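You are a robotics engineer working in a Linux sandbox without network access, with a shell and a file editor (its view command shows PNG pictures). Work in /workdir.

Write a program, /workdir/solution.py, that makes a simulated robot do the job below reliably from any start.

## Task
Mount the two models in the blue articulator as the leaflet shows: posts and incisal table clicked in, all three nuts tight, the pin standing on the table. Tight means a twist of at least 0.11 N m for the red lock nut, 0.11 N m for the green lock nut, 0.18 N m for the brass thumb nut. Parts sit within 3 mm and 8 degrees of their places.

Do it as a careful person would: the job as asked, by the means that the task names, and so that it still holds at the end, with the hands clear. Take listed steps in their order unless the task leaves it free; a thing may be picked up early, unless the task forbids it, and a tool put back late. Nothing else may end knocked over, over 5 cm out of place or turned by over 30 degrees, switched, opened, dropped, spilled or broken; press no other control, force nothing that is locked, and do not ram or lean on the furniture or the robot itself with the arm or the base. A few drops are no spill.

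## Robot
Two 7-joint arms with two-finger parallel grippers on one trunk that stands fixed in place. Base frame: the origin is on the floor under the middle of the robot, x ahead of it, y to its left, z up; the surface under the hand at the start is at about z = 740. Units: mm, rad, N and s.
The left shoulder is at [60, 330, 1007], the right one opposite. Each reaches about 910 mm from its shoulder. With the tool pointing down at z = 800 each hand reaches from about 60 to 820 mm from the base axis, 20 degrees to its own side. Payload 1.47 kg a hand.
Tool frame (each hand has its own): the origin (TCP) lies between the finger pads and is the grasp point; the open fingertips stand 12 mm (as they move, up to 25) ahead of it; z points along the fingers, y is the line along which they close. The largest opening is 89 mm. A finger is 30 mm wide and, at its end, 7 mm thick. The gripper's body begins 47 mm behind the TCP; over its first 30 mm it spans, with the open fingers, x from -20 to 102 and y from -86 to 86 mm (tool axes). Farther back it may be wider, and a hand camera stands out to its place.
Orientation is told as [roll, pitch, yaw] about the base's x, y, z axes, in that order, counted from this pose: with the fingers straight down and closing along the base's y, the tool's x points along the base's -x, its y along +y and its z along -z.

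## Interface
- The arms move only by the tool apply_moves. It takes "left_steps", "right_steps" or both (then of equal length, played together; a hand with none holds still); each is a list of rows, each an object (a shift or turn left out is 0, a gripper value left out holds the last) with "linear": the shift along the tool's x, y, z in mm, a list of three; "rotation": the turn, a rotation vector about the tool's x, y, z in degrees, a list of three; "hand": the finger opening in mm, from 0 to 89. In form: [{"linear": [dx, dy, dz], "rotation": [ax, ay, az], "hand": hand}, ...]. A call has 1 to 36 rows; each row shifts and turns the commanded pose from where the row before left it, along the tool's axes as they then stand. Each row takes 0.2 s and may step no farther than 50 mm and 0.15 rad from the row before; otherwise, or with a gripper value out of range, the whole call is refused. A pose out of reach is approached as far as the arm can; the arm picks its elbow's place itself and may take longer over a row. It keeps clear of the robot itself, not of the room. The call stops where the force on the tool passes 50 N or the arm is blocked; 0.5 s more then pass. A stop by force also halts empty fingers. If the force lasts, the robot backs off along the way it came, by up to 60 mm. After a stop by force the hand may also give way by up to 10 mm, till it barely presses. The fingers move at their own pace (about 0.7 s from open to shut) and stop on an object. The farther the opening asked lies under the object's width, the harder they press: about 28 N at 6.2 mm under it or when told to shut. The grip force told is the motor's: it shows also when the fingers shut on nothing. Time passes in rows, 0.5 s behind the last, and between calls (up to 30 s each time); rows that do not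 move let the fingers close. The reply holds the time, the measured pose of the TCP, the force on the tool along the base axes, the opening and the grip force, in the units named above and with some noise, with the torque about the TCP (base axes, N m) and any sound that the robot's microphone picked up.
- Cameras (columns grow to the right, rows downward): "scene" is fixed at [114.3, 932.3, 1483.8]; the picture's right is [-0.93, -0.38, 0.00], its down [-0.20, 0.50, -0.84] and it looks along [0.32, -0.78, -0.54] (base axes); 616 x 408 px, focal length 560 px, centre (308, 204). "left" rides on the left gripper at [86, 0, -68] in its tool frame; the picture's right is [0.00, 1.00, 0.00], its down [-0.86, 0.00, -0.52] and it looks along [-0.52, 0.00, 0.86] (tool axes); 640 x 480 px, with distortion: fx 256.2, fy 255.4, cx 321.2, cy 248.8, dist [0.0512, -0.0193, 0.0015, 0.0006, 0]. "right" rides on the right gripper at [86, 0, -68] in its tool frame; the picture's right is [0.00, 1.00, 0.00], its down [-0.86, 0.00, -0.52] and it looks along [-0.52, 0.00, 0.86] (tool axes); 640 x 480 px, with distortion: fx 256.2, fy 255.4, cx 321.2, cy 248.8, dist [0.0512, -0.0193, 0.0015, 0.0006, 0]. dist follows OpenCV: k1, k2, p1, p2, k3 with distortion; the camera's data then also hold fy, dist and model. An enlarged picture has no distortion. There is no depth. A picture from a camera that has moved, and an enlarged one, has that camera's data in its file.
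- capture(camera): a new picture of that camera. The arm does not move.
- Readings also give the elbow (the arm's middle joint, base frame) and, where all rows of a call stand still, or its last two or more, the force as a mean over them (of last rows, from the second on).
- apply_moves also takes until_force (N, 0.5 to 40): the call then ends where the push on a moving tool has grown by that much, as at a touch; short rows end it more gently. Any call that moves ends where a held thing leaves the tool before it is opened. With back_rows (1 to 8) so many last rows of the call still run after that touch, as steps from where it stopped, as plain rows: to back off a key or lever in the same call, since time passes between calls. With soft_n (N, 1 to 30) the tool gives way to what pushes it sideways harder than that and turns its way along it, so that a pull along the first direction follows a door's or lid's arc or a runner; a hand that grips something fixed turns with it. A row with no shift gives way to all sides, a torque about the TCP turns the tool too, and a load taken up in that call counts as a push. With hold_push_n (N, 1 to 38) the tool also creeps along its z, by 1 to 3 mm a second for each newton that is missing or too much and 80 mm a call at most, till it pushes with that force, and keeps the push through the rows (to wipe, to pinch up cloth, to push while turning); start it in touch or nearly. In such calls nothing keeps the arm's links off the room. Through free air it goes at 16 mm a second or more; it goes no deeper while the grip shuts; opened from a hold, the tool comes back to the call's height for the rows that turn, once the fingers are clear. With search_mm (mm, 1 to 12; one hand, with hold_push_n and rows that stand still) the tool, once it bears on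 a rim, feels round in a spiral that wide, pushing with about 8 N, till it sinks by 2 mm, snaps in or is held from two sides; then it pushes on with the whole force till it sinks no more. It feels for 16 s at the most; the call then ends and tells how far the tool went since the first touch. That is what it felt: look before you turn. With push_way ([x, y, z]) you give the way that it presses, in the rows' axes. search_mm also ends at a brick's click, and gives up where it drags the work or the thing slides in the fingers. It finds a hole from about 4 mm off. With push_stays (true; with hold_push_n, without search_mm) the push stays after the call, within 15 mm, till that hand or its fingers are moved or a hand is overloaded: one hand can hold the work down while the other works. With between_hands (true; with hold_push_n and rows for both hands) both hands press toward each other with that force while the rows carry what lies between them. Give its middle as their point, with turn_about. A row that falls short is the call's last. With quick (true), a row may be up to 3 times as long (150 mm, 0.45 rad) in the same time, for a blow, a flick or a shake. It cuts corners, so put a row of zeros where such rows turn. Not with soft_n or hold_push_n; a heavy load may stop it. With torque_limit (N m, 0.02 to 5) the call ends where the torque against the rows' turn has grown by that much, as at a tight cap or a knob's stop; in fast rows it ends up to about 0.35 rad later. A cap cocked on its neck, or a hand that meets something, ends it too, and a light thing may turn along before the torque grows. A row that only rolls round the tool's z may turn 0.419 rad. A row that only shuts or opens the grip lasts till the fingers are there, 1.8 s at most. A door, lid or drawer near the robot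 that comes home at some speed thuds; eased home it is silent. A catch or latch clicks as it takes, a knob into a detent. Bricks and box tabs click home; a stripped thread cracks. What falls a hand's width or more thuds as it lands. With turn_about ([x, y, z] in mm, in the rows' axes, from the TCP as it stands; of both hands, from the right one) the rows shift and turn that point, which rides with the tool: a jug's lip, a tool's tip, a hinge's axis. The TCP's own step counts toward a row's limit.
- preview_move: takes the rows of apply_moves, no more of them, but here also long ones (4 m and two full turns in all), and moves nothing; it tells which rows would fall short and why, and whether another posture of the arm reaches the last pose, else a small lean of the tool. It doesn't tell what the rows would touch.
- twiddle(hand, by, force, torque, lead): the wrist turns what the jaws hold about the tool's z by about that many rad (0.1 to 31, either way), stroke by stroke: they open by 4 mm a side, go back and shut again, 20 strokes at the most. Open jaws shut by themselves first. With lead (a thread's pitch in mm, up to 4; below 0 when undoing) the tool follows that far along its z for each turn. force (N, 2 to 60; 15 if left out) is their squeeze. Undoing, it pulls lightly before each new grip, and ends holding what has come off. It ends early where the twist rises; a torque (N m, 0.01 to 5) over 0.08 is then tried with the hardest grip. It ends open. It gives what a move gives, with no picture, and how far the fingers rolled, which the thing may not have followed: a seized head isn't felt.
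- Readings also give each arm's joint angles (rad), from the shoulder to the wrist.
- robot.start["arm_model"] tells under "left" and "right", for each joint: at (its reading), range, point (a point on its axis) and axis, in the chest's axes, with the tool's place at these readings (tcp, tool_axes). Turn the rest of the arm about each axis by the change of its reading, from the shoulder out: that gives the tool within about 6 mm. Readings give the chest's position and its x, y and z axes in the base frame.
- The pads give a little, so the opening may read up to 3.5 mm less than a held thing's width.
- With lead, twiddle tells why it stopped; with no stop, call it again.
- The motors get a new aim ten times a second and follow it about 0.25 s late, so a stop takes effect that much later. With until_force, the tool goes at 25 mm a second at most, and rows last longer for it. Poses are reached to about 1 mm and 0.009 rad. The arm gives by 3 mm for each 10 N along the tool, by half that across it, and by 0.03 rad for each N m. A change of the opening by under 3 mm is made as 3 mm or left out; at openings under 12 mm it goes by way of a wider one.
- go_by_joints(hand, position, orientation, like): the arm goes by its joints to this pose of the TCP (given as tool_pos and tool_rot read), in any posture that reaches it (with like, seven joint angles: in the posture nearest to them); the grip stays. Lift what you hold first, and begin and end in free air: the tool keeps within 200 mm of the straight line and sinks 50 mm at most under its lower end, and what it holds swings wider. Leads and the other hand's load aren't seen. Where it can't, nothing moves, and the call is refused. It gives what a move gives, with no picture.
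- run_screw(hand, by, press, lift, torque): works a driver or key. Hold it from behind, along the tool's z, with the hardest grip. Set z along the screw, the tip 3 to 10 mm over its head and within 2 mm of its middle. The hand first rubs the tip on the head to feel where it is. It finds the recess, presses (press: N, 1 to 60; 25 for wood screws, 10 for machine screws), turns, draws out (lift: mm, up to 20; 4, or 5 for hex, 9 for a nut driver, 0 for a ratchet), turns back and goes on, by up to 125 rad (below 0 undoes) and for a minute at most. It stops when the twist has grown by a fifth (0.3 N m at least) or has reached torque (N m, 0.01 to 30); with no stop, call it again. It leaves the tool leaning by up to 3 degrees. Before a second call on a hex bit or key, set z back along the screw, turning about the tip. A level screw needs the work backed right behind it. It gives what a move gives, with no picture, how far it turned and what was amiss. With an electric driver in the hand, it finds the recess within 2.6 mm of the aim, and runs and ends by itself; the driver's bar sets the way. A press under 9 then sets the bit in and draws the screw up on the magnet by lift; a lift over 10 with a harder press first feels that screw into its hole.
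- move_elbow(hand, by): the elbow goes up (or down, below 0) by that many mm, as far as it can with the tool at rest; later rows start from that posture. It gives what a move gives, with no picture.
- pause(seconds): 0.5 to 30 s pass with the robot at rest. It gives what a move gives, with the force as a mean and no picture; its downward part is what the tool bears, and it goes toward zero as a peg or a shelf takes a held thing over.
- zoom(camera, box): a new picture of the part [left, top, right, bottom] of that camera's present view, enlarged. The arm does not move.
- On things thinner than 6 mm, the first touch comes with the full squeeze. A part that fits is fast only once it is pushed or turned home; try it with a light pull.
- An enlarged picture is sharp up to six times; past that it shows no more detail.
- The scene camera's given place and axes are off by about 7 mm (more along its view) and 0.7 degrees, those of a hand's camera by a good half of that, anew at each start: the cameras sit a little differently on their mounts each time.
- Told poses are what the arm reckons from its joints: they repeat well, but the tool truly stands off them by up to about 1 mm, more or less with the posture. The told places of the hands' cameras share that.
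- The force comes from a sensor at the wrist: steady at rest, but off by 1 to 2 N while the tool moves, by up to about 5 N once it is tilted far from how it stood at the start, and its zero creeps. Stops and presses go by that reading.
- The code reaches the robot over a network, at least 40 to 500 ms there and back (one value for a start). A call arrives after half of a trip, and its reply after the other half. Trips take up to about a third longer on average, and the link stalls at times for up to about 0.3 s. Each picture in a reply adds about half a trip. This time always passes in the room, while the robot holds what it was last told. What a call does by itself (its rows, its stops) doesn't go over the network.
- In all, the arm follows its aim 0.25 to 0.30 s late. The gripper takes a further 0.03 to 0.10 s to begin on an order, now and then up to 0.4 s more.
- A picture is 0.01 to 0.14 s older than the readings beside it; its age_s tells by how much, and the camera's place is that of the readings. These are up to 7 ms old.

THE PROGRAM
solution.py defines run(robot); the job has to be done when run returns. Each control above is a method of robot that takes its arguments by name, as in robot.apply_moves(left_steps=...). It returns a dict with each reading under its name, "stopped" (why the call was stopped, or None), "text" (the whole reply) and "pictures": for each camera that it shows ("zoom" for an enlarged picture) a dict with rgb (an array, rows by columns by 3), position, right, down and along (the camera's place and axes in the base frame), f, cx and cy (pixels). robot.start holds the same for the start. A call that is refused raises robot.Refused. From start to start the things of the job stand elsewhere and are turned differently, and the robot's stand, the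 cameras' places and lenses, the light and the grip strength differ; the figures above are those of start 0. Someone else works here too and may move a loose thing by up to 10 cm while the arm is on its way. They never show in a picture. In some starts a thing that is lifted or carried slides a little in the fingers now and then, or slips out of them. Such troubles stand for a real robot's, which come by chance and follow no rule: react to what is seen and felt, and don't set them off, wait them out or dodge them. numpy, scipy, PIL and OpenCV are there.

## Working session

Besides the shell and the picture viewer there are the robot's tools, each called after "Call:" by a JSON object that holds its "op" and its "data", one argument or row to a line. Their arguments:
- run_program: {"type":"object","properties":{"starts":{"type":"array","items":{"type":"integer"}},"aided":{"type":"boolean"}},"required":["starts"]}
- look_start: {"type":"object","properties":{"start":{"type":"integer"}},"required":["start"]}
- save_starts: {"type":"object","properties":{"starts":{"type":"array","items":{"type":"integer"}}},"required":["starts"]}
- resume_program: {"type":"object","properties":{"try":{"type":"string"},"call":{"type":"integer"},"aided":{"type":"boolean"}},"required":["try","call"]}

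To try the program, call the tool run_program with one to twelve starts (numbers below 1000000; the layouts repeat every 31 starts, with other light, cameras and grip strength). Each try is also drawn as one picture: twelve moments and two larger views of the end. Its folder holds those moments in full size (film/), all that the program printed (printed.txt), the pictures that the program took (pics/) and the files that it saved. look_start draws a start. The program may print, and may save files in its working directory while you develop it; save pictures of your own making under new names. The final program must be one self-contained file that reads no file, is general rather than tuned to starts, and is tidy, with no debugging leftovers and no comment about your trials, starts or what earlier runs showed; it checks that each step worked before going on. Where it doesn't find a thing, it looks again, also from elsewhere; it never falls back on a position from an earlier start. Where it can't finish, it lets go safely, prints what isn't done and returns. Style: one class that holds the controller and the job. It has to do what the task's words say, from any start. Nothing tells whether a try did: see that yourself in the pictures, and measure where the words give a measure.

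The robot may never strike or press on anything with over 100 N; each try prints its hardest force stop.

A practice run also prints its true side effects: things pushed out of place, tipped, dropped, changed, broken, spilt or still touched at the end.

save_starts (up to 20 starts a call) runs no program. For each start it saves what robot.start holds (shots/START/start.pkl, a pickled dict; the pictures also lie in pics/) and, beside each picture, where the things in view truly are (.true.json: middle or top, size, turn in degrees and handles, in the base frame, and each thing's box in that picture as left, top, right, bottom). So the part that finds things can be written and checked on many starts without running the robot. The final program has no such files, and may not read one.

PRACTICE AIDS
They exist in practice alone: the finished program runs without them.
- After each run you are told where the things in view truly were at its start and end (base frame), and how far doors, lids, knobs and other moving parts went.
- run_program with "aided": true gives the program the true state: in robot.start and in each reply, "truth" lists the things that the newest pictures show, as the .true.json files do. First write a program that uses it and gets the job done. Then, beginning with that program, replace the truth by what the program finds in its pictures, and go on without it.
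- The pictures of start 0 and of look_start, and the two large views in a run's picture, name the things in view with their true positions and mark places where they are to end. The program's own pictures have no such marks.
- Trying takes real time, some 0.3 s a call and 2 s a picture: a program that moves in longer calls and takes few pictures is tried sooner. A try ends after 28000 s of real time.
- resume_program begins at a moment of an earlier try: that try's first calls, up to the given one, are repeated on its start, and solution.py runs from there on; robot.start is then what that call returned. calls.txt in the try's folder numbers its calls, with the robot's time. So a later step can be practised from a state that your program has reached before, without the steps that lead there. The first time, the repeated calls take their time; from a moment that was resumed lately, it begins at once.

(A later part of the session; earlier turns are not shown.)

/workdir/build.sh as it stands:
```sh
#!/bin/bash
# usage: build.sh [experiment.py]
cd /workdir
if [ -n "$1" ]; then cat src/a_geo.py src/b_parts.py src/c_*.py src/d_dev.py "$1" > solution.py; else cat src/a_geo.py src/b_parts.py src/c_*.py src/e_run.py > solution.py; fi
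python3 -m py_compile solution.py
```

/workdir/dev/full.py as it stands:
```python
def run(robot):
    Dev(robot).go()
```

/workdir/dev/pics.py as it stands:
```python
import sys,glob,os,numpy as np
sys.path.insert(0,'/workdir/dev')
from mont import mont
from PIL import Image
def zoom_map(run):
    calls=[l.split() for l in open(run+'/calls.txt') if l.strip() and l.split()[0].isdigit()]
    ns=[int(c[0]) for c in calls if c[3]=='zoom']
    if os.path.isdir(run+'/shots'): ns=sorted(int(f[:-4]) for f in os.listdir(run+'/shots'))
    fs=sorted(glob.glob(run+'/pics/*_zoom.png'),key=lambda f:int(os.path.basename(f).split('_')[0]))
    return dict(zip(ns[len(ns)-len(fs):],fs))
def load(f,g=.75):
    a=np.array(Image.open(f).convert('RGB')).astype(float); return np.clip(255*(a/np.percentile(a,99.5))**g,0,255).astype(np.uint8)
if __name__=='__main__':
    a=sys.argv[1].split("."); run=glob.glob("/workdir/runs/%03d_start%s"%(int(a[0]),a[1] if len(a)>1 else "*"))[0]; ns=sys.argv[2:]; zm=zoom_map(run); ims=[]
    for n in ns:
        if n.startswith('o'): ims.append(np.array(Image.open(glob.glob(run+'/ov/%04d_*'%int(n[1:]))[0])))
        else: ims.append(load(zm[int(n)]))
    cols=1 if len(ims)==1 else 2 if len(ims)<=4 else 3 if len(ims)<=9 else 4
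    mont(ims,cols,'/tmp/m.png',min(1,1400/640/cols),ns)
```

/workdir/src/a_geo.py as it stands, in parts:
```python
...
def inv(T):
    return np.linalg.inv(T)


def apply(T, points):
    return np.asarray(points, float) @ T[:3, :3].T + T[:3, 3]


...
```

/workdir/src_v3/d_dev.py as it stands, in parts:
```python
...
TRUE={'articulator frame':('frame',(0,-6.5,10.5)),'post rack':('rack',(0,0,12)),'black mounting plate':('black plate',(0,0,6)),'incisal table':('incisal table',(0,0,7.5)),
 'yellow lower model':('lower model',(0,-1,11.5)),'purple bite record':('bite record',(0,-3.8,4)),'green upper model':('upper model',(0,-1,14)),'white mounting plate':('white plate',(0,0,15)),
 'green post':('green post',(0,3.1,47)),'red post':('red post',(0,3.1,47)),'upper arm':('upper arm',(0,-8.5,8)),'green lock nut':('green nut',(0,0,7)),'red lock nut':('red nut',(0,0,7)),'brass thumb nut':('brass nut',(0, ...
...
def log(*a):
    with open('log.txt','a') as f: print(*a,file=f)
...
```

```bash
cd /workdir && sed -n 441,873p src/c_job.py
```

```text
        """The handiest hand, and of the ways a hold and grasp, for taking a part from its source to one of the targets."""
        clouds = [self.obstacles() if tumbled(source) else self.obstacles(name),
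                  self.obstacles(name, *self.mounted * (name == 'frame'))]
        near = [cloud[np.linalg.norm(cloud[:, :2] - T[:2, 3], axis=1) < 340] for cloud, T in zip(clouds, [source] + targets)]
        best = None
        for (hold, G), hand in product(ways, SIDE):
            cost = (hand in self.parked) + 0.7 * min(gap(self.aim[hand], source @ G)[1], 1.0)
            opening, least = hold.width + 11 if tumbled(source) else hold.gape + 4, lean_of(source @ G @ DOWN) / DEG / 2
            cost += self.awkwardness(hand, source @ G, opening, 40, near[0]) if cost + least < limit else np.inf
            if cost < limit:
                cost += 30 * sum(np.dot(gap(source @ G, T), [1, 60]) < 16 for T in self.misses)
                more, target = self.best_target(name, hand, hold, squared(hold, G), targets, near[1], limit - cost)
                if target is not None:
                    limit = cost + more
                    best = SimpleNamespace(cost=limit, name=name, hand=hand, hold=hold, grasp=G, opening=opening, target=target)
        return best

    def seats(self, name):
        """All the poses that count as a part's seat."""
        fold = self.parts[name].fold or 12
        return [self.where['frame'] @ self.parts[name].seat @ flat(yaw=2 * np.pi * k / fold) for k in range(fold)]

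    def nearest_seat(self, name):
        return min(self.seats(name), key=lambda T: gap(T, self.where[name])[1])

    def plan_mounting(self, name):
        """A grasp that takes a part straight to its seat. Of parts that lie tumbled, only tall ones go that way."""
        p, source = self.parts[name], self.where[name]
        if not tumbled(source):
            return self.plan(name, source, self.seats(name), grasps(p.grips, p.tilt))
        ways = [(hold, G) for hold in (p.grips + p.spare) * p.tall for hold, G in pinches(hold, source)
                if lean_of(G @ DOWN) < (p.tilt + 9) * DEG]
        return self.plan(name, source, self.seats(name), ways)

    def plan_righting(self, name):
        """The grasp and the landing at a free place that bring a tumbled part nearest to upright."""
        p, source, best = self.parts[name], self.where[name], None
        for spots, hold in product(islice(self.clearings(name), 4), p.grips + p.spare):
            ways = pinches(hold, source)
            best = ways and self.plan(name, source, landings(p, hold, spots), ways, best.cost if best else np.inf) or best
        return best

    def plan_moving(self, name, shun):
        """A grasp and a free place for a part: clear of the shunned points, or else one to mount it from."""
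        p = self.parts[name]
        for spots in self.clearings(name, shun):
            if not len(shun):
                spots = [T for T in spots if self.plan(name, T, self.seats(name), grasps(p.grips, 0))]
            plan = spots and self.plan(name, self.where[name], spots, grasps(p.grips + p.spare, 44))
            if plan:
                return plan
        return None

    def clearings(self, name, shun=()):
        """Free places for a part in easy reach, best first, each as its poses at twelve turns."""
        places = np.array(list(product(range(390, 640, 20), range(-380, 340, 20))), float)
        cloud, m = np.concatenate([self.obstacles(name), *shun]), self.parts[name].model
        room = cKDTree(cloud[:, :2]).query(places)[0] - max(np.linalg.norm(m.corners[:, :2], axis=1).max(), m.middle[2])
        merit = np.where(room > 8, np.minimum(room, 55), -np.inf)
        merit -= 0.08 * np.linalg.norm(places - (480, self.where['frame'][1, 3] / 2), axis=1)
        while np.isfinite(merit.max()):
            place = places[merit.argmax()]
            merit[np.linalg.norm(places - place, axis=1) < 70] = -np.inf
            yield [flat(*place, TABLE, yaw * DEG) for yaw in range(0, 360, 30)]

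    # ------------------------------------------------------------ handling

    def push(self, hand, force, **options):
        """Presses straight down for a moment, giving way sideways."""
        options = options or {'soft_n': 2 if force > 10 else 1}
        return self.play(hand, [], rest=10, hold_push_n=float(np.clip(force + self.bias, 1, 38)),
                         push_way=(-self.aim[hand][2, :3]).tolist(), **options)

    def touch(self, hand, goal, height, force=5):
        """Sinks from a height over the goal till something bears the hand."""
        return (self.approach(hand, goal, height)
                or self.line(hand, raised(goal, -8), 1.5, until_force=force))

    def rise(self, hand, height, **options):
        return self.line(hand, self.within_reach(hand, raised(self.aim[hand], height)), 10, rest=1, **options)

    def pick(self, plan):
        """Looks at the part once more and grips it. Tells if the fingers have it."""
        name, hand, hold = plan.name, plan.hand, plan.hold
        seen = self.where[name]
        self.travel(hand, self.within_reach(hand, raised(seen @ plan.grasp, 75)), 89)
        if not self.locate(hand, name):
            return False
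        goal = self.where[name] @ plan.grasp
        if np.dot(gap(seen, self.where[name]), [1, 40]) > 8 or self.slack(hand, raised(goal, 40)) < -5:
            return False
        self.grip(hand, plan.opening)
        self.fly(hand, raised(goal, 40))
        if not self.line(hand, goal, 5, until_force=6, rest=1):
            self.grip(hand, 0)
            if -5 < self.opening(hand) - hold.width < 2.5:
                self.held = SimpleNamespace(name=name, hand=hand, hold=hold, source=self.where.pop(name))
                self.held.pose = inv(squared(hold, inv(self.held.source) @ self.tool(hand)))
                self.racked.discard(name)
                return True
            self.grip(hand, plan.opening)
        self.misses.append(goal)
        self.rise(hand, 60)
        return False

    def still_held(self):
        """Tells if the part is between the fingers. If it has gone, it is looked for."""
        name, hand = self.held.name, self.held.hand
        if self.opening(hand) < self.held.hold.width - 4:
            self.grip(hand, 0)
        if self.opening(hand) > 3:
            return True
        self.where[name], self.held = upright(self.tool(hand) @ self.held.pose), None
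        self.shaken |= self.near_frame(name, 45)
        self.find(name, fallen=True)
        self.shaken |= self.near_frame(name, 15)
        return False

    def near_frame(self, name, distance):
        frame, points = (apply(self.where[n], self.parts[n].model.cloud)[:, :2] for n in ('frame', name))
        return cKDTree(frame).query(points)[0].min() < distance

    def carry(self, target):
        """Takes the held part over a target and finds how it sits in the fingers. Tells if it is still held."""
        hand, height = self.held.hand, max(55, self.parts[self.held.name].entry + 20)
        if not self.still_held():
            return False
        arrived = self.travel(hand, self.within_reach(hand, raised(target @ inv(self.held.pose), height)))
        if not self.still_held():
            return False
        self.held.sure = self.measure_held(hand) > GOOD and arrived
        return True

    def let_go(self, lift=True):
        name, hand = self.held.name, self.held.hand
        self.where[name] = self.tool(hand) @ self.held.pose
        self.grip(hand, self.held.hold.gape)
        self.held = None
        if lift:
            self.rise(hand, 35)
            self.rise(hand, 35)
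            self.grip(hand, 89)

    def put_down(self, target):
        """Sets the held part on the table, and looks how it has come to rest."""
        name, hand = self.held.name, self.held.hand
        if self.carry(target):
            self.touch(hand, target @ inv(self.held.pose), 8, 4)
            if self.still_held():
                self.let_go()
                if standing(self.where[name]):
                    self.where[name] = upright(self.where[name])
                else:
                    self.find(name, fallen=True)

    def put_back(self):
        """Gets rid of the held part, at a free place."""
        name, hand, hold, cloud = self.held.name, self.held.hand, self.held.hold, self.obstacles()
        offers = [self.best_target(name, hand, hold, inv(self.held.pose), landings(self.parts[name], hold, spots), cloud)
                  for spots in islice(self.clearings(name), 4)]
        self.put_down(min(offers + [(1e6, self.held.source)], key=lambda offer: offer[0])[1])

    def set_aside(self, name, shun=()):
        """Moves a part to a free place, setting it upright as far as the hand can."""
        plan = self.plan_righting(name) if tumbled(self.where[name]) else self.plan_moving(name, shun)
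        if not plan:
            raise RuntimeError(f'cannot get hold of the {name}')
        if self.pick(plan):
            self.rise(plan.hand, 40)
            self.put_down(plan.target)

    # ------------------------------------------------------------ bringing the frame within reach

    def workable(self, frame, margin):
        """Tells if a hand can stand straight over each lock nut with the frame at this pose."""
        over = [frame @ self.parts[name].seat @ grasp(self.parts[name].grips[0], 0) for name in ('green nut', 'red nut')]
        return all(max(self.slack(hand, raised(T, 40)) for hand in SIDE) > margin for T in over)

    def plan_shift(self):
        """The shortest way to a workable pose of the frame: that pose, the ground swept and the parts in the way."""
        frame, outline = self.where['frame'], self.parts['frame'].model.cloud
        outline, best = outline[outline[:, 2] < 3], None
        loose = [name for name in self.where if name not in self.mounted and name not in self.racked and name != 'frame']
        clouds = {name: apply(self.where[name], self.parts[name].model.cloud) for name in loose}
        fixed = cKDTree(np.r_[self.strangers, clouds.pop('rack')][:, :2])
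        trees = {name: cKDTree(cloud[:, :2]) for name, cloud in clouds.items()}
        steps = product(range(-150, 1, 5), range(-90, 91, 10), range(-20, 21, 10))
        for cost, (x, y, yaw) in sorted((np.hypot(x, y) + 0.8 * abs(yaw), (x, y, yaw)) for x, y, yaw in steps):
            if best and cost > best[0]:
                break
            goal = pose((x, y, 0)) @ frame @ flat(yaw=yaw * DEG)
            if not self.workable(goal, 5):
                continue
            swept = np.concatenate([apply(T, outline) for T in between(frame, goal, 15) or [goal]])
            if fixed.query(swept[:, :2], distance_upper_bound=14)[0].min() > 14:
                blockers = [name for name, tree in trees.items() if tree.query(swept[:, :2], distance_upper_bound=14)[0].min() < 14]
                if not best or cost + 30 * len(blockers) < best[0]:
                    best = (cost + 30 * len(blockers), goal, swept, blockers)
        if not best:
            raise RuntimeError('there is no room for the frame within reach')
        return best[1:]

    def shift_frame(self):
        """Slides the frame toward the robot, by a socket or a post, if its lock nuts would be out of reach."""
        for _ in range(10):
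            if self.workable(self.where['frame'], -5 if self.mounted else 1) or 'red nut' in self.mounted:
                return
            goal, swept, blockers = self.plan_shift()
            if blockers:
                self.set_aside(blockers[0], [swept])
                continue
            handles = self.parts['frame'].grips if 'red post' in self.mounted else self.parts['frame'].spare
            plan = self.plan('frame', self.where['frame'], [goal], grasps(handles, 32))
            if not plan:
                break
            if self.pick(plan):
                self.line(plan.hand, goal @ inv(self.held.pose), 3, rest=2)
                moved, self.where['frame'] = self.tool(plan.hand) @ self.held.pose, self.held.source
                self.grip(plan.hand, plan.hold.width + 10)
                self.held = None
                self.settle('frame', upright(moved))
                self.rise(plan.hand, 75)
                self.grip(plan.hand, 89)
                self.locate(plan.hand, 'frame')
        raise RuntimeError('cannot bring the frame within reach')

    # ------------------------------------------------------------ mounting

    def offset(self, seat):
        """How far the held part stands above its seat, and how far to the side."""
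        shift = (inv(seat) @ self.tool(self.held.hand) @ self.held.pose)[:3, 3]
        return shift[2], np.hypot(*shift[:2])

    def true_seat(self, hand, name, place):
        """A part's seat, shifted as far as the part that it goes onto stands off its own."""
        seat, base = self.where['frame'] @ place, BASES.get(name)
        if not base:
            return seat
        T, score, _ = self.measure(hand, base, self.where[base], 3, 3 * DEG, (0.6, 0.01))
        if score > GOOD + 0.1:
            self.where[base] = T
        point = raised(seat, self.parts[name].snug - 4)[:3, 3]
        shift = apply(self.where[base] @ inv(self.nearest_seat(base)), point) - point
        return pose(np.clip(shift, -3, 3) * [1, 1, 0]) @ seat

    def set_in(self, plan):
        """Lowers the held part into its seat. Tells if it went down as far as it should; if not, it is put back."""
        name, hand, p = plan.name, plan.hand, self.parts[plan.name]
        place, force = inv(self.where['frame']) @ plan.target, 3 if name in THREADS or name == 'pin' else 8
        for attempt in range(6):
            if not self.carry(self.where['frame'] @ place):
                return False
            if not self.locate(hand, 'frame'):
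                continue
            seat = self.true_seat(hand, name, place)
            goal, highest = seat @ inv(self.held.pose), p.rest + 1.2 + 0.2 * attempt
            if not self.held.sure or self.slack(hand, raised(goal, p.entry + 6)) < -5:
                break
            self.touch(hand, goal, p.snug)
            if not self.still_held():
                return False
            if self.offset(seat)[1] > 6:
                self.rise(hand, 20)
                break
            self.push(hand, force)
            crosswise = name == 'white plate' and 2.5 < self.offset(seat)[0] < 6.5
            if self.offset(seat)[0] > highest + 1 and not crosswise and (attempt or name.endswith('post')):
                self.push(hand, 10, search_mm=4)
                self.push(hand, force)
            if not self.still_held():
                return False
            high, aside = self.offset(seat)
            if p.rest * (name not in CLICKS) - 2 < high < highest and aside < 3.5:
                return True
            self.rise(hand, p.entry + 10 - min(high, p.entry))
            if crosswise:
                place = min((place @ flat(yaw=way * np.pi / 2) for way in (-1, 1)),
                            key=lambda T: abs(self.wrist(hand, self.where['frame'] @ T @ inv(self.held.pose)) - 165 * DEG))
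        self.put_back()
        return False

    def feel_top(self, name, top):
        """Sets nearly shut fingers on a face of a mounted part. Returns the hand, and the pose for a seated part."""
        face, cloud = self.where['frame'] @ self.parts[name].seat, self.obstacles(name)
        poses = [face @ tool_pose((0, 0, top + fingertip(8)), turn * DEG) for turn in (90, 270)]
        hand, goal = min(product(SIDE, poses), key=lambda way: self.awkwardness(*way, 8, 30, cloud) + 5 * (way[0] in self.parked)
                         + gap(self.aim[way[0]], way[1])[1])
        self.travel(hand, self.within_reach(hand, raised(goal, 45)))
        self.grip(hand, 8)
        self.touch(hand, goal, 16)
        return hand, goal

    def press_home(self, name):
        """Presses a part from above, harder and harder, till it clicks."""
        for _ in range(3):
            if self.snapped:
                break
            hand, _ = self.feel_top(name, CLICKS[name])
            for force in (12, 22, 31, 38, 38):
                if not self.snapped:
                    self.push(hand, force)
            self.push(hand, 1, soft_n=2)
            self.grip(hand, 14)
            self.rise(hand, 35)
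            self.rise(hand, 35, grip=89)
            self.locate(hand, 'frame')
        return self.snapped

    def roll(self, hand, angle, step, **options):
        turns = np.linspace(0, angle, int(abs(angle) / step) + 2)[1:]
        return self.play(hand, [self.aim[hand] @ flat(yaw=turn) for turn in turns], **options)

    def tighten(self, hand, name):
        """Runs a nut down its stud and gives it its twist. Tells if it is then down and tight."""
        (pitch, twist), hold = THREADS[name], self.parts[name].grips[0]
        nut = (self.where['frame'] @ self.parts[name].seat)[:3, 3]
        height = self.where[name][2, 3] + hold.floor + fingertip(hold.width)
        axis = tool_pose((*nut[:2], height), self.bearing(hand, nut) + SIDE[hand] * 165 * DEG)
        if hand in self.parked or self.tool(hand)[2, 3] > height + 30:
            self.travel(hand, raised(axis, 35))
        self.grip(hand, hold.width + 14)
        self.play(hand, self.route(hand, axis, 0, 0), rest=2)
        self.grip(hand, 0)
        self.push(hand, 3)
        for _ in range(4):
            reply = self.note(self.robot.twiddle(hand=hand, by=31, force=15, torque=0.08, lead=pitch))
            self.aim[hand] = self.tool(hand)
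            if reply['stopped'] or self.aim[hand][2, 3] < height - self.parts[name].rest - 2:
                break
        tight = False
        for _ in range(4):
            self.grip(hand, hold.width + 12)
            self.roll(hand, -0.9, 0.2)
            self.grip(hand, 0)
            self.push(hand, 8, soft_n=2)
            tight = 'torque' in str(self.roll(hand, 0.87, 0.025, hold_push_n=8, torque_limit=twist))
            if tight:
                break
        self.grip(hand, hold.width + 12)
        self.rise(hand, 35)
        self.rise(hand, 35, grip=89)
        self.locate(hand, 'frame')
        hand, goal = self.feel_top(name, 14.2)
        high = self.tool(hand)[2, 3] - goal[2, 3]
        self.where[name] = raised(self.nearest_seat(name), np.clip(high, 0, 12))
        self.rise(hand, 35)
        self.rise(hand, 35, grip=89)
        return tight and abs(high) < 2

    def sits(self, name):
        """Tells if a part is seen in its seat, level and true to within its leeway, in mm and degrees."""
        hand = next(hand for hand in SIDE if hand not in self.parked)
        self.locate(hand, 'frame')
        seat, leeway = self.nearest_seat(name), self.leeway[name]
        T, score, _ = self.measure(hand, name, seat, 4, doubt=(1.5, 0.02))
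        if score < FAIR:
            self.where[name] = seat
            return not self.shaken
        (distance, angle), self.where[name] = gap(T, seat), T
        return distance < leeway and lean_of(T) < leeway * DEG and angle < 2 * leeway * DEG

    def review(self):
        """After a fall near the frame: clears it of strays, then checks that the top of its stack is in place."""
        strays = [name for name in ORDER if name not in self.mounted and self.near_frame(name, 2)]
        if strays:
            return self.set_aside(strays[-1])
        for name in [name for name in STACK if name in self.mounted][-1:]:
            seat = self.nearest_seat(name)
            hand = max(SIDE, key=lambda hand: self.slack(hand, tool_pose(seat[:3, 3], 0)))
            next(self.go_round(hand, apply(seat, self.parts[name].model.corners), 200), None)
            if not self.sits(name):
                self.mounted.remove(name)
                return self.find(name, fallen=True)
        self.shaken = False

    def install(self, name):
        """Tries once to take a part to its seat and to fasten it there."""
        self.shift_frame()
        plan = self.plan_mounting(name)
        if not plan:
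            return self.set_aside(name)
        if not self.pick(plan):
            return
        self.snapped = False
        self.rise(plan.hand, 40)
        if not self.set_in(plan):
            return
        self.let_go(lift=name not in THREADS)
        if name in THREADS and not (self.tighten(plan.hand, name) or self.tighten(plan.hand, name)):
            raise RuntimeError(f'the {name} does not tighten')
        if name in CLICKS and not self.press_home(name):
            raise RuntimeError(f'the {name} does not click in')
        if self.sits(name) or name in CLICKS or name in THREADS:
            self.mounted.append(name)
        self.leeway[name] = min(3.5, self.leeway[name] + 0.4)

    def assemble(self):
        """Mounts the parts in the leaflet's order."""
        attempts = dict.fromkeys(ORDER, 0)
        while len(self.mounted) < len(ORDER):
            name = next(name for name in ORDER if name not in self.mounted)
            attempts[name] += 1
            if attempts[name] > 14:
                raise RuntimeError(f'the {name} does not go into its seat')
            if self.shaken:
                self.review()
            else:
                self.install(name)

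    def prepare(self):
        """Finds the frame, calibrates both cameras on it, and then finds all the rest."""
        for hand in SIDE:
            self.park(hand)
        self.map_table(['frame'])
        for hand in SIDE:
            for attempt in range(3):
                if self.calibrate(hand):
                    break
                self.survey(['frame'])
        self.map_table([name for name in self.parts if name not in RACKED])

    def run(self):
        try:
            self.prepare()
            self.assemble()
            print('All parts are mounted.')
        except (RuntimeError, self.robot.Refused) as trouble:
            print(f'Stopped: {trouble}. Not done:', ', '.join(name for name in ORDER if name not in self.mounted))
        with suppress(RuntimeError, self.robot.Refused):
            if self.held:
                self.put_back()
        for hand in SIDE:
            self.park(hand)
```

```bash
cd /workdir && cat /tmp/t12.py; cat /tmp/t10.py; cat /tmp/t7.py; cat /tmp/t6.py; cat dev/off.py; cat dev/drop.py; cat /tmp/ed1.py
```

```text
exec(open('/tmp/t10.py').read().split("if __name__")[0])
import re,os
cases=[]
for d in sorted(glob.glob('/workdir/runs/02[4689]_*')+glob.glob('/workdir/runs/03*')):
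    if not os.path.exists(d+'/log.txt'): continue
    name=None; first=False
    for l in open(d+'/log.txt'):
        m=re.match(r'==== hunt (.*): call (\d+)',l)
        if m: name=m.group(1)
        m=re.match(r'  #(\d+) any way (\d) shots (\S+) .* from \[(.*)\]',l)
        if m: cases.append((int(d.split('/')[-1][:3]),int(d.split('start')[1]),name,int(m.group(1)),int(m.group(2)),float(m.group(3)),np.array(m.group(4).split(),float)))
k=0; done=[]
for run,st,name,n,cnt,sc0,pt in cases:
    d=f'/workdir/runs/{run:03d}_start{st}'; th=pickle.load(open(f'{d}/shots/{n}.pkl','rb'))['truth']; t=[t for q,t in th.items() if q in TRUE and TRUE[q][0]==name][0]
    if name not in sys.argv[3:] or (np.linalg.norm(pt-t["centre"])>45 and sc0<0.27) or any(np.linalg.norm(pt-q)<12 for q in done): continue
    done.append(pt)
    k+=1
    if k%2!=int(sys.argv[1]) or run<int(sys.argv[2]): continue
    ns=sorted(int(f[:4]) for f in os.listdir(d+'/ov') if 'any' in f); grp=[q for q in ns if abs(q-n)<13]
    a=state(run,st); p=a.parts[name]
    sh=[shot_of(run,st,q,name,a) for q in grp]; sh=[s for s in sh if np.linalg.norm(project(s,pt)[0]-(320,240))<90][:cnt]; sh.sort(key=lambda shot: unit(pt - shot.camera[:3, 3])[2])
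    t0=time.time(); T,sc=solution._fit(sh,p.model,p.fold,p.head,pt)
    print(run,st,name,len(sh),f'{sc0} -> {sc:.2f} lean {lean_of(T)/DEG:.0f} true {t.get("tilt",0)} err',(apply(T,TRUE[t['name']][1])-t['centre']).round(1),'anchor',(apply(T,p.head)-pt).round(),f'{time.time()-t0:.0f}s',flush=True)
import sys,time; sys.path.insert(0,'/workdir/dev')
from off import *
from pics import zoom_map
import solution
def shot_of(run,st,n,name,a):
    d=f'/workdir/runs/{run:03d}_start{st}'; r=pickle.load(open(f'{d}/shots/{n}.pkl','rb')); s=SimpleNamespace(**r['shot'])
    s.image=cv2.GaussianBlur(np.array(Image.open(zoom_map(d)[n]).convert('RGB')).astype(np.float32),(0,0),1.0)
    s.others=[(finger_model(round(r['opening'])),s.tool)]+[(a.parts[k].model,T) for k,T in r['where'].items() if k!=name and np.linalg.norm(T[:2,3]-r['where'][name][:2,3])<200]
    return s
if __name__=='__main__':
  for st,ns,pt in ((66,[413,415,417,419,421],(705,132,833)),(67,[301,303,305,307,309],(692,43,833))):
    a=state(26,st); zm=zoom_map(f'/workdir/runs/026_start{st}'); name='green post'; p=a.parts[name]; pt=np.array(pt,float)
    shots=[shot_of(26,st,n,name,a) for n in ns if n in zm]; shots.sort(key=lambda shot: unit(pt - shot.camera[:3, 3])[2])
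    t=time.time(); T,sc=solution._fit(shots,p.model,p.fold,p.head,pt); print(len(shots),ps(T),sc,time.time()-t)
import sys,time; sys.path.insert(0,'/workdir/dev')
from off import *
def lay(p,x,y,yaw,turn):
    T=flat(yaw=yaw)@pose(turn=np.array(turn)*DEG)@pose(-p.model.middle)
    return flat(x,y,TABLE)@raised(T,-apply(T,p.model.corners)[:,2].min())
rng=np.random.default_rng(int(sys.argv[1])); res=[]; t0=time.time()
def states(st):
    for f in sorted(glob.glob(f'/workdir/runs/022_start{st}/st/*.pkl'),key=lambda f:int(f.split('/')[-1][:-4])): yield int(f.split('/')[-1][:-4])
while time.time()-t0<float(sys.argv[2]):
    st=rng.choice([36,37,38,39,40,41,42,43,44]); name=rng.choice(sys.argv[3:]); a=state(22,st,list(states(st))[ORDER.index(name)]); p=a.parts[name]
    S=a.where[name]; tree=cKDTree(a.obstacles(name)[:,:2]); a.racked.discard(name)
    turn={'pin':[(87,0,0)],'green post':[(0,90,0),(0,-90,0),(97,0,0)],'red post':[(0,90,0),(0,-90,0),(97,0,0)],'white plate':[(137,0,0)],'black plate':[(170,0,0),(0,175,0)]}.get(name,[(180,0,0)])
    for _ in range(200):
        xy=S[:2,3]+rng.uniform(0,.6)*(a.where['frame']-S)[:2,3]+rng.normal(0,30,2); T=lay(p,*xy,rng.uniform(0,6.28),turn[rng.integers(len(turn))])
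        if tree.query(apply(T,p.model.cloud)[:,:2])[0].min()>3: break
    a.where[name]=T; t=time.time(); pl=a.plan_mounting(name); k='M'
    if not pl: pl=a.plan_righting(name); k='-' if not pl else 'U' if lean_of(pl.target)<60*DEG else 'L'
    res.append(k); print(k if k!='-' else f'[{st} {name} {xy.round()} {time.time()-t:.0f}s]',end=' ',flush=True)
print({k:res.count(k) for k in set(res)})
import sys,time; sys.path.insert(0,'/workdir/dev')
from off import *
a=state(int(sys.argv[1]),int(sys.argv[2]),int(sys.argv[3])); name=sys.argv[4]; p=a.parts[name]; S=a.where[name]; cloud=a.obstacles(); other=a.obstacles(name); own=apply(S,p.model.cloud)
for hold in p.grips+p.spare:
    out=[]
    for _,G in pinches(hold,S):
        T=S@G; o=hold.width+11
        h=max(SIDE,key=lambda h:a.slack(h,T))
        out.append(f"{np.sign(T[2,0])*lean_of(T@DOWN)/DEG:.0f}:"+('ok' if min(a.awkwardness(h,T,o,40,cloud) for h in SIDE)<1e3 else 'T' if heights(T,o)[1]<3 or heights(T,o)[0]<.3 else 'R' if a.slack(h,raised(T,40))<0 else 'O' if hand_clearance(T,o,other)<1.5 else 'S' if min(hand_clearance(raised(T,k),o,own) for k in (0,20,40))<1.5 else 'W%d'%(a.wrist(h,T)/DEG)))
    if out: print(f'{hold.turn/DEG:.0f} w{hold.width} axis {(S@flat(yaw=hold.turn))[:3,1].round(2)}',' '.join(out))
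topview(a)
import sys,pickle,glob
sys.path.insert(0,'/workdir'); sys.path.insert(0,'/workdir/dev')
from solution import *
from PIL import Image
def state(run,start,n=None):
    fs=sorted(glob.glob(f'/workdir/runs/{run:03d}_start{start}/st/*.pkl'),key=lambda f:int(f.split('/')[-1][:-4]))
    f=fs[-1] if n is None else [f for f in fs if int(f.split('/')[-1][:-4])<=n][-1]
    d=pickle.load(open(f,'rb')); a=Articulator(SimpleNamespace(start=d['start']))
    for k,v in d['attrs'].items(): setattr(a,k,v)
    a.racked-=set(a.mounted); a.truth=d['truth']; return a
def topview(a,extra=(),out='/tmp/m.png'):
    im=np.full((730,1200,3),255,np.uint8)
    def dots(P,c):
        for x,y,z in P[np.argsort(P[:,2])]: cv2.circle(im,(int(540-y),int(1000-x)),2,c or (255,int(max(0,220-3*(z-740))),0),-1)
    dots(a.strangers,None)
    for n,T in a.where.items(): dots(apply(T,a.parts[n].model.cloud),(0,0,200))
    for P in extra: dots(P,(0,160,0))
    Image.fromarray(im[100:,100:1100]).save(out)
class Clumsy(Dev):
    drops={}; flips=()
    def carry(s,target):
        n,h=s.held.name,s.held.hand
        if n in s.drops:
            share,tilt=s.drops.pop(n); height=max(55,s.parts[n].entry+20)
            goal=s.within_reach(h,raised(target@inv(s.held.pose),height)); A=s.aim[h].copy()
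            A[:2,3]+=share*(goal-A)[:2,3]; A[2,3]=max(A[2,3]+30,goal[2,3]); s.travel(h,s.within_reach(h,A@pose(turn=(0,-tilt*DEG,0))))
            s.event(f'DROP {n} at {s.tool(h)[:3,3].round()}'); s.grip(h,89)
            s.grip(h,0)
        return Dev.carry(s,target)
    def install(s,name):
        if name in s.flips:
            s.flips.remove(name); p,S=s.parts[name],s.where[name]; best=None
            for spots in [[flat(*S[:2,3],TABLE,y*DEG) for y in range(0,360,30)]]+list(islice(s.clearings(name),3)):
                for hold in (p.grips+p.spare)[::1 if len(p.grips)<9 else 3]:
                    best=s.plan(name,S,[raised(T,35) for T in landings(p,hold,spots) if lean_of(T)>118*DEG],pinches(hold,S),best.cost if best else np.inf) or best
                if best: break
            s.event(f'FLIP {name} {bool(best)}')
            if best and s.pick(best): s.rise(best.hand,40); s.carry(best.target); s.line(best.hand,best.target@inv(s.held.pose)); s.grip(best.hand,89); s.grip(best.hand,0); s.still_held()
            return
        return Dev.install(s,name)
def run(robot):
    d=Clumsy(robot); x=robot.start['truth'][0]['centre'][0]; k=int(x)%4
    d.drops=[{'green post':(.15,0),'red post':(.5,0),'pin':(.1,0),'red nut':(.5,30)},
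             {'pin':(.3,0),'green post':(.02,0),'green nut':(.85,20)},
             {'pin':(.02,0),'red post':(.3,10),'brass nut':(.95,0)},
             {'pin':(.5,0),'green post':(.3,0),'upper arm':(.85,20)}][k]
    d.flips=[['black plate'],['red nut','white plate'],['upper arm'],['incisal table']][k]
    log('CASE',k); d.go()
import re
def sub(path, old, new, count=1):
    s=open(path).read(); assert s.count(old)>=1, old[:60]; assert count!=1 or s.count(old)==1, ('multi',old[:60])
    open(path,'w').write(s.replace(old,new))
def method(path, name, new):
    s=open(path).read(); m=re.search(r'\n    def %s\(.*?(?=\n\n    def |\n\n    # ---|\Z)'%name, s, re.S); assert m, name
    open(path,'w').write(s[:m.start()]+('\n'+new.strip('\n') if new else '')+('\n' if m.end()==len(s) else '')+(s[m.end():] if new else s[m.end()+1:]))
```

```bash
cd /workdir && export OMP_NUM_THREADS=1 && ./build.sh dev/full.py && cat > /tmp/t13.py <<'EOF'
exec(open('/tmp/t10.py').read().split("if __name__")[0])
import re,os
for d in sorted(glob.glob('/workdir/runs/02[4689]_*')):
    if not os.path.exists(d+'/log.txt'): continue
    name=None
    for l in open(d+'/log.txt'):
        m=re.match(r'==== hunt (.*): call (\d+)',l)
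        if m: name=m.group(1)
        m=re.match(r'  #(\d+) any way (\d) shots (\S+) .* from \[(.*)\]',l)
        if m and name=='pin':
            r=pickle.load(open(f'{d}/shots/{m.group(1)}.pkl','rb')); pt=np.array(m.group(4).split(),float); t=r['truth']['incisal pin']
            print(d[-11:],m.group(1),m.group(3),'in rack',apply(inv(r['where']['rack']),pt).round(),'from truth',np.linalg.norm(pt-t['centre']).round())
EOF
python3 /tmp/t13.py
```

```text
029_start62 745 0.34 in rack [ 36. -92.   4.] from truth 34.0
029_start62 757 0.28 in rack [-6.  1.  8.] from truth 85.0
029_start62 772 0.23 in rack [-1. -2. 26.] from truth 82.0
029_start62 794 0.32 in rack [ 36. -92.   4.] from truth 34.0
029_start62 805 0.29 in rack [-7.  1.  7.] from truth 85.0
029_start62 816 0.31 in rack [ 5. -3. 27.] from truth 78.0
029_start62 841 0.18 in rack [-224.   34.   68.] from truth 298.0
029_start62 852 0.30 in rack [-47.   4.   9.] from truth 118.0
029_start62 863 0.17 in rack [-328.  -60.  112.] from truth 394.0
029_start62 889 0.03 in rack [ 214. -387.  111.] from truth 379.0
029_start62 902 0.02 in rack [ 111. -397.  102.] from truth 355.0
029_start62 914 0.20 in rack [147. -79.  56.] from truth 110.0
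029_start62 937 0.02 in rack [  20. -437.  109.] from truth 390.0
029_start62 950 0.33 in rack [ 39. -87.   2.] from truth 28.0
029_start62 961 0.27 in rack [ 17. -34.  11.] from truth 44.0
029_start62 985 0.21 in rack [474. 184.  53.] from truth 491.0
029_start62 997 0.19 in rack [451. 166.  89.] from truth 468.0
029_start62 1006 0.20 in rack [262. 249.  81.] from truth 383.0
029_start62 1031 0.04 in rack [ 520. -305.  111.] from truth 539.0
029_start62 1042 0.03 in rack [ 418. -331.  108.] from truth 467.0
029_start62 1052 0.20 in rack [564.  15.  29.] from truth 520.0
029_start62 1077 0.44 in rack [ 36. -92.   4.] from truth 34.0
029_start63 730 0.27 in rack [  8. -86.   4.] from truth 35.0
029_start63 741 0.29 in rack [-2. -2. 27.] from truth 86.0
029_start63 753 0.50 in rack [-3.  6.  7.] from truth 90.0
029_start68 616 0.29 in rack [ 114. -160.    6.] from truth 34.0
029_start68 628 0.39 in rack [-4.  5.  9.] from truth 174.0
029_start68 639 0.14 in rack [ 1. -4. 26.] from truth 165.0
029_start68 663 0.20 in rack [-5.  2.  6.] from truth 172.0
029_start68 674 0.43 in rack [ 1. -3. 27.] from truth 166.0
029_start70 882 0.54 in rack [55. 12. 30.] from truth 35.0
029_start75 774 0.00 in rack [ 49. -62.   4.] from truth 35.0
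029_start75 789 0.21 in rack [ 76. -69.  59.] from truth 55.0
029_start75 800 0.14 in rack [ 2. -1. 26.] from truth 105.0
029_start75 818 0.00 in rack [ 49. -62.   4.] from truth 35.0
029_start75 833 0.29 in rack [-11.   2.   7.] from truth 116.0
029_start75 844 0.14 in rack [ 3. -3. 26.] from truth 103.0
029_start75 870 0.08 in rack [ 219. -396.  103.] from truth 372.0
029_start75 886 0.06 in rack [  99. -401.   90.] from truth 349.0
029_start75 897 0.07 in rack [ 176. -403.  100.] from truth 365.0
029_start75 918 0.27 in rack [-56.   3.   8.] from truth 155.0
029_start75 932 0.28 in rack [-55.  -1.  25.] from truth 154.0
029_start75 939 0.19 in rack [ 51. -62.   3.] from truth 33.0
029_start75 968 0.11 in rack [  30. -418.   99.] from truth 371.0
029_start75 980 0.20 in rack [-35. -36.  17.] from truth 123.0
029_start75 994 0.05 in rack [   2. -411.  105.] from truth 372.0
029_start75 1019 0.16 in rack [690. -23.  42.] from truth 608.0
029_start75 1030 0.19 in rack [648.  16. 105.] from truth 578.0
029_start75 1042 0.14 in rack [661.  15.  98.] from truth 590.0
029_start75 1064 0.26 in rack [580. -17.  23.] from truth 498.0
029_start75 1075 0.14 in rack [ 525. -375.  114.] from truth 551.0
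029_start75 1086 0.07 in rack [ 426. -372.   96.] from truth 470.0
029_start75 1105 0.00 in rack [ 49. -62.   4.] from truth 35.0
029_start75 1120 0.20 in rack [ 76. -69.  60.] from truth 56.0
029_start75 1131 0.28 in rack [-6.  6.  8.] from truth 113.0
```

```bash
cd /workdir && export OMP_NUM_THREADS=1 && cat > /tmp/t14.py <<'EOF'
exec(open('/tmp/t10.py').read().split("if __name__")[0])
import re,os
for d in sorted(glob.glob('/workdir/runs/02[45689]_*')):
    if not os.path.exists(d+'/log.txt'): continue
    name=None; out=[]
    for l in open(d+'/log.txt'):
        m=re.match(r'==== hunt (.*): call (\d+)',l)
        if m: name=m.group(1)
        m=re.match(r'  #(\d+) any way (\d) shots (\S+) .* from \[(.*)\]',l)
        if m and name!='pin':
            r=pickle.load(open(f'{d}/shots/{m.group(1)}.pkl','rb')); pt=np.array(m.group(4).split(),float); t=[t for q,t in r['truth'].items() if q in TRUE and TRUE[q][0]==name][0]
            out.append(f"{name}:{m.group(3)}/{np.linalg.norm(pt-t['centre']):.0f}")
    print(d[-11:],' '.join(out))
EOF
python3 /tmp/t14.py; cat dev/scores.py | head -30
```

```text
024_start35 white plate:0.63/13
025_start35 white plate:0.18/299 white plate:0.10/512 white plate:0.10/443
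026_start64 bite record:0.52/36 white plate:0.65/1 red post:0.60/25
026_start66 incisal table:0.26/28 incisal table:0.18/182 incisal table:0.15/143 upper model:0.58/10 green post:0.17/22 green post:0.21/168 green post:0.25/187 green post:0.33/177 green post:0.19/21 green post:0.19/22 green post:0.15/378 green post:0.27/188 green post:0.13/333 green post:0.00/387 green post:0.25/202 green post:0.19/205 green post:0.26/22 green post:0.33/168
026_start67 upper model:0.64/11 green post:0.15/22 green post:0.18/340 green post:0.18/22 green post:0.28/199 green post:0.10/279 green post:0.09/313 green post:0.19/25 green post:0.29/208 green post:0.11/307 green post:0.09/299 green post:0.22/323 green post:0.17/213 green post:0.27/193 green post:0.15/22 green post:0.17/339
026_start69 lower model:0.60/12 lower model:0.49/7 bite record:0.64/6 bite record:0.53/5 green post:0.51/25
028_start69 green post:0.56/24
029_start62 green post:0.53/23 red post:0.61/25 red post:0.40/25 red post:0.43/26 red nut:0.60/3 red nut:0.58/1
029_start63 red post:0.54/23 brass nut:0.70/5 brass nut:0.56/1
029_start68 green post:0.60/26 upper arm:0.65/25
029_start70 green post:0.57/29 green post:0.58/25 green nut:0.57/4 green nut:0.66/2 brass nut:0.60/2
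029_start71 lower model:0.49/3 green post:0.58/23 green post:0.50/24 green nut:0.35/79
029_start75 bite record:0.44/5 green post:0.54/24 green post:0.52/24 green post:0.56/26 upper arm:0.59/14
import sys,glob,re,collections,numpy as np
D=collections.defaultdict(list)
for r in sys.argv[1:]:
  for f in glob.glob(f'/workdir/runs/{int(r):03d}_*/log.txt'):
    for l in open(f):
        m=re.match(r'\s+#(\d+) (measure|held) ([a-z ]+) (\d\.\d\d) .*err\[([^\]]*)\]',l)
        if m:
            e=np.array(m.group(5).split(),float); D[m.group(2),m.group(3),np.linalg.norm(e)<(9 if int(m.group(1))<75 else 3.5)].append(float(m.group(4)))
for k in sorted({k[:2] for k in D}):
    g,b=sorted(D[k+(True,)]),sorted(D[k+(False,)]); print(*k,len(g),'good',g[:3],np.median(g),'bad',b[-3:])
```

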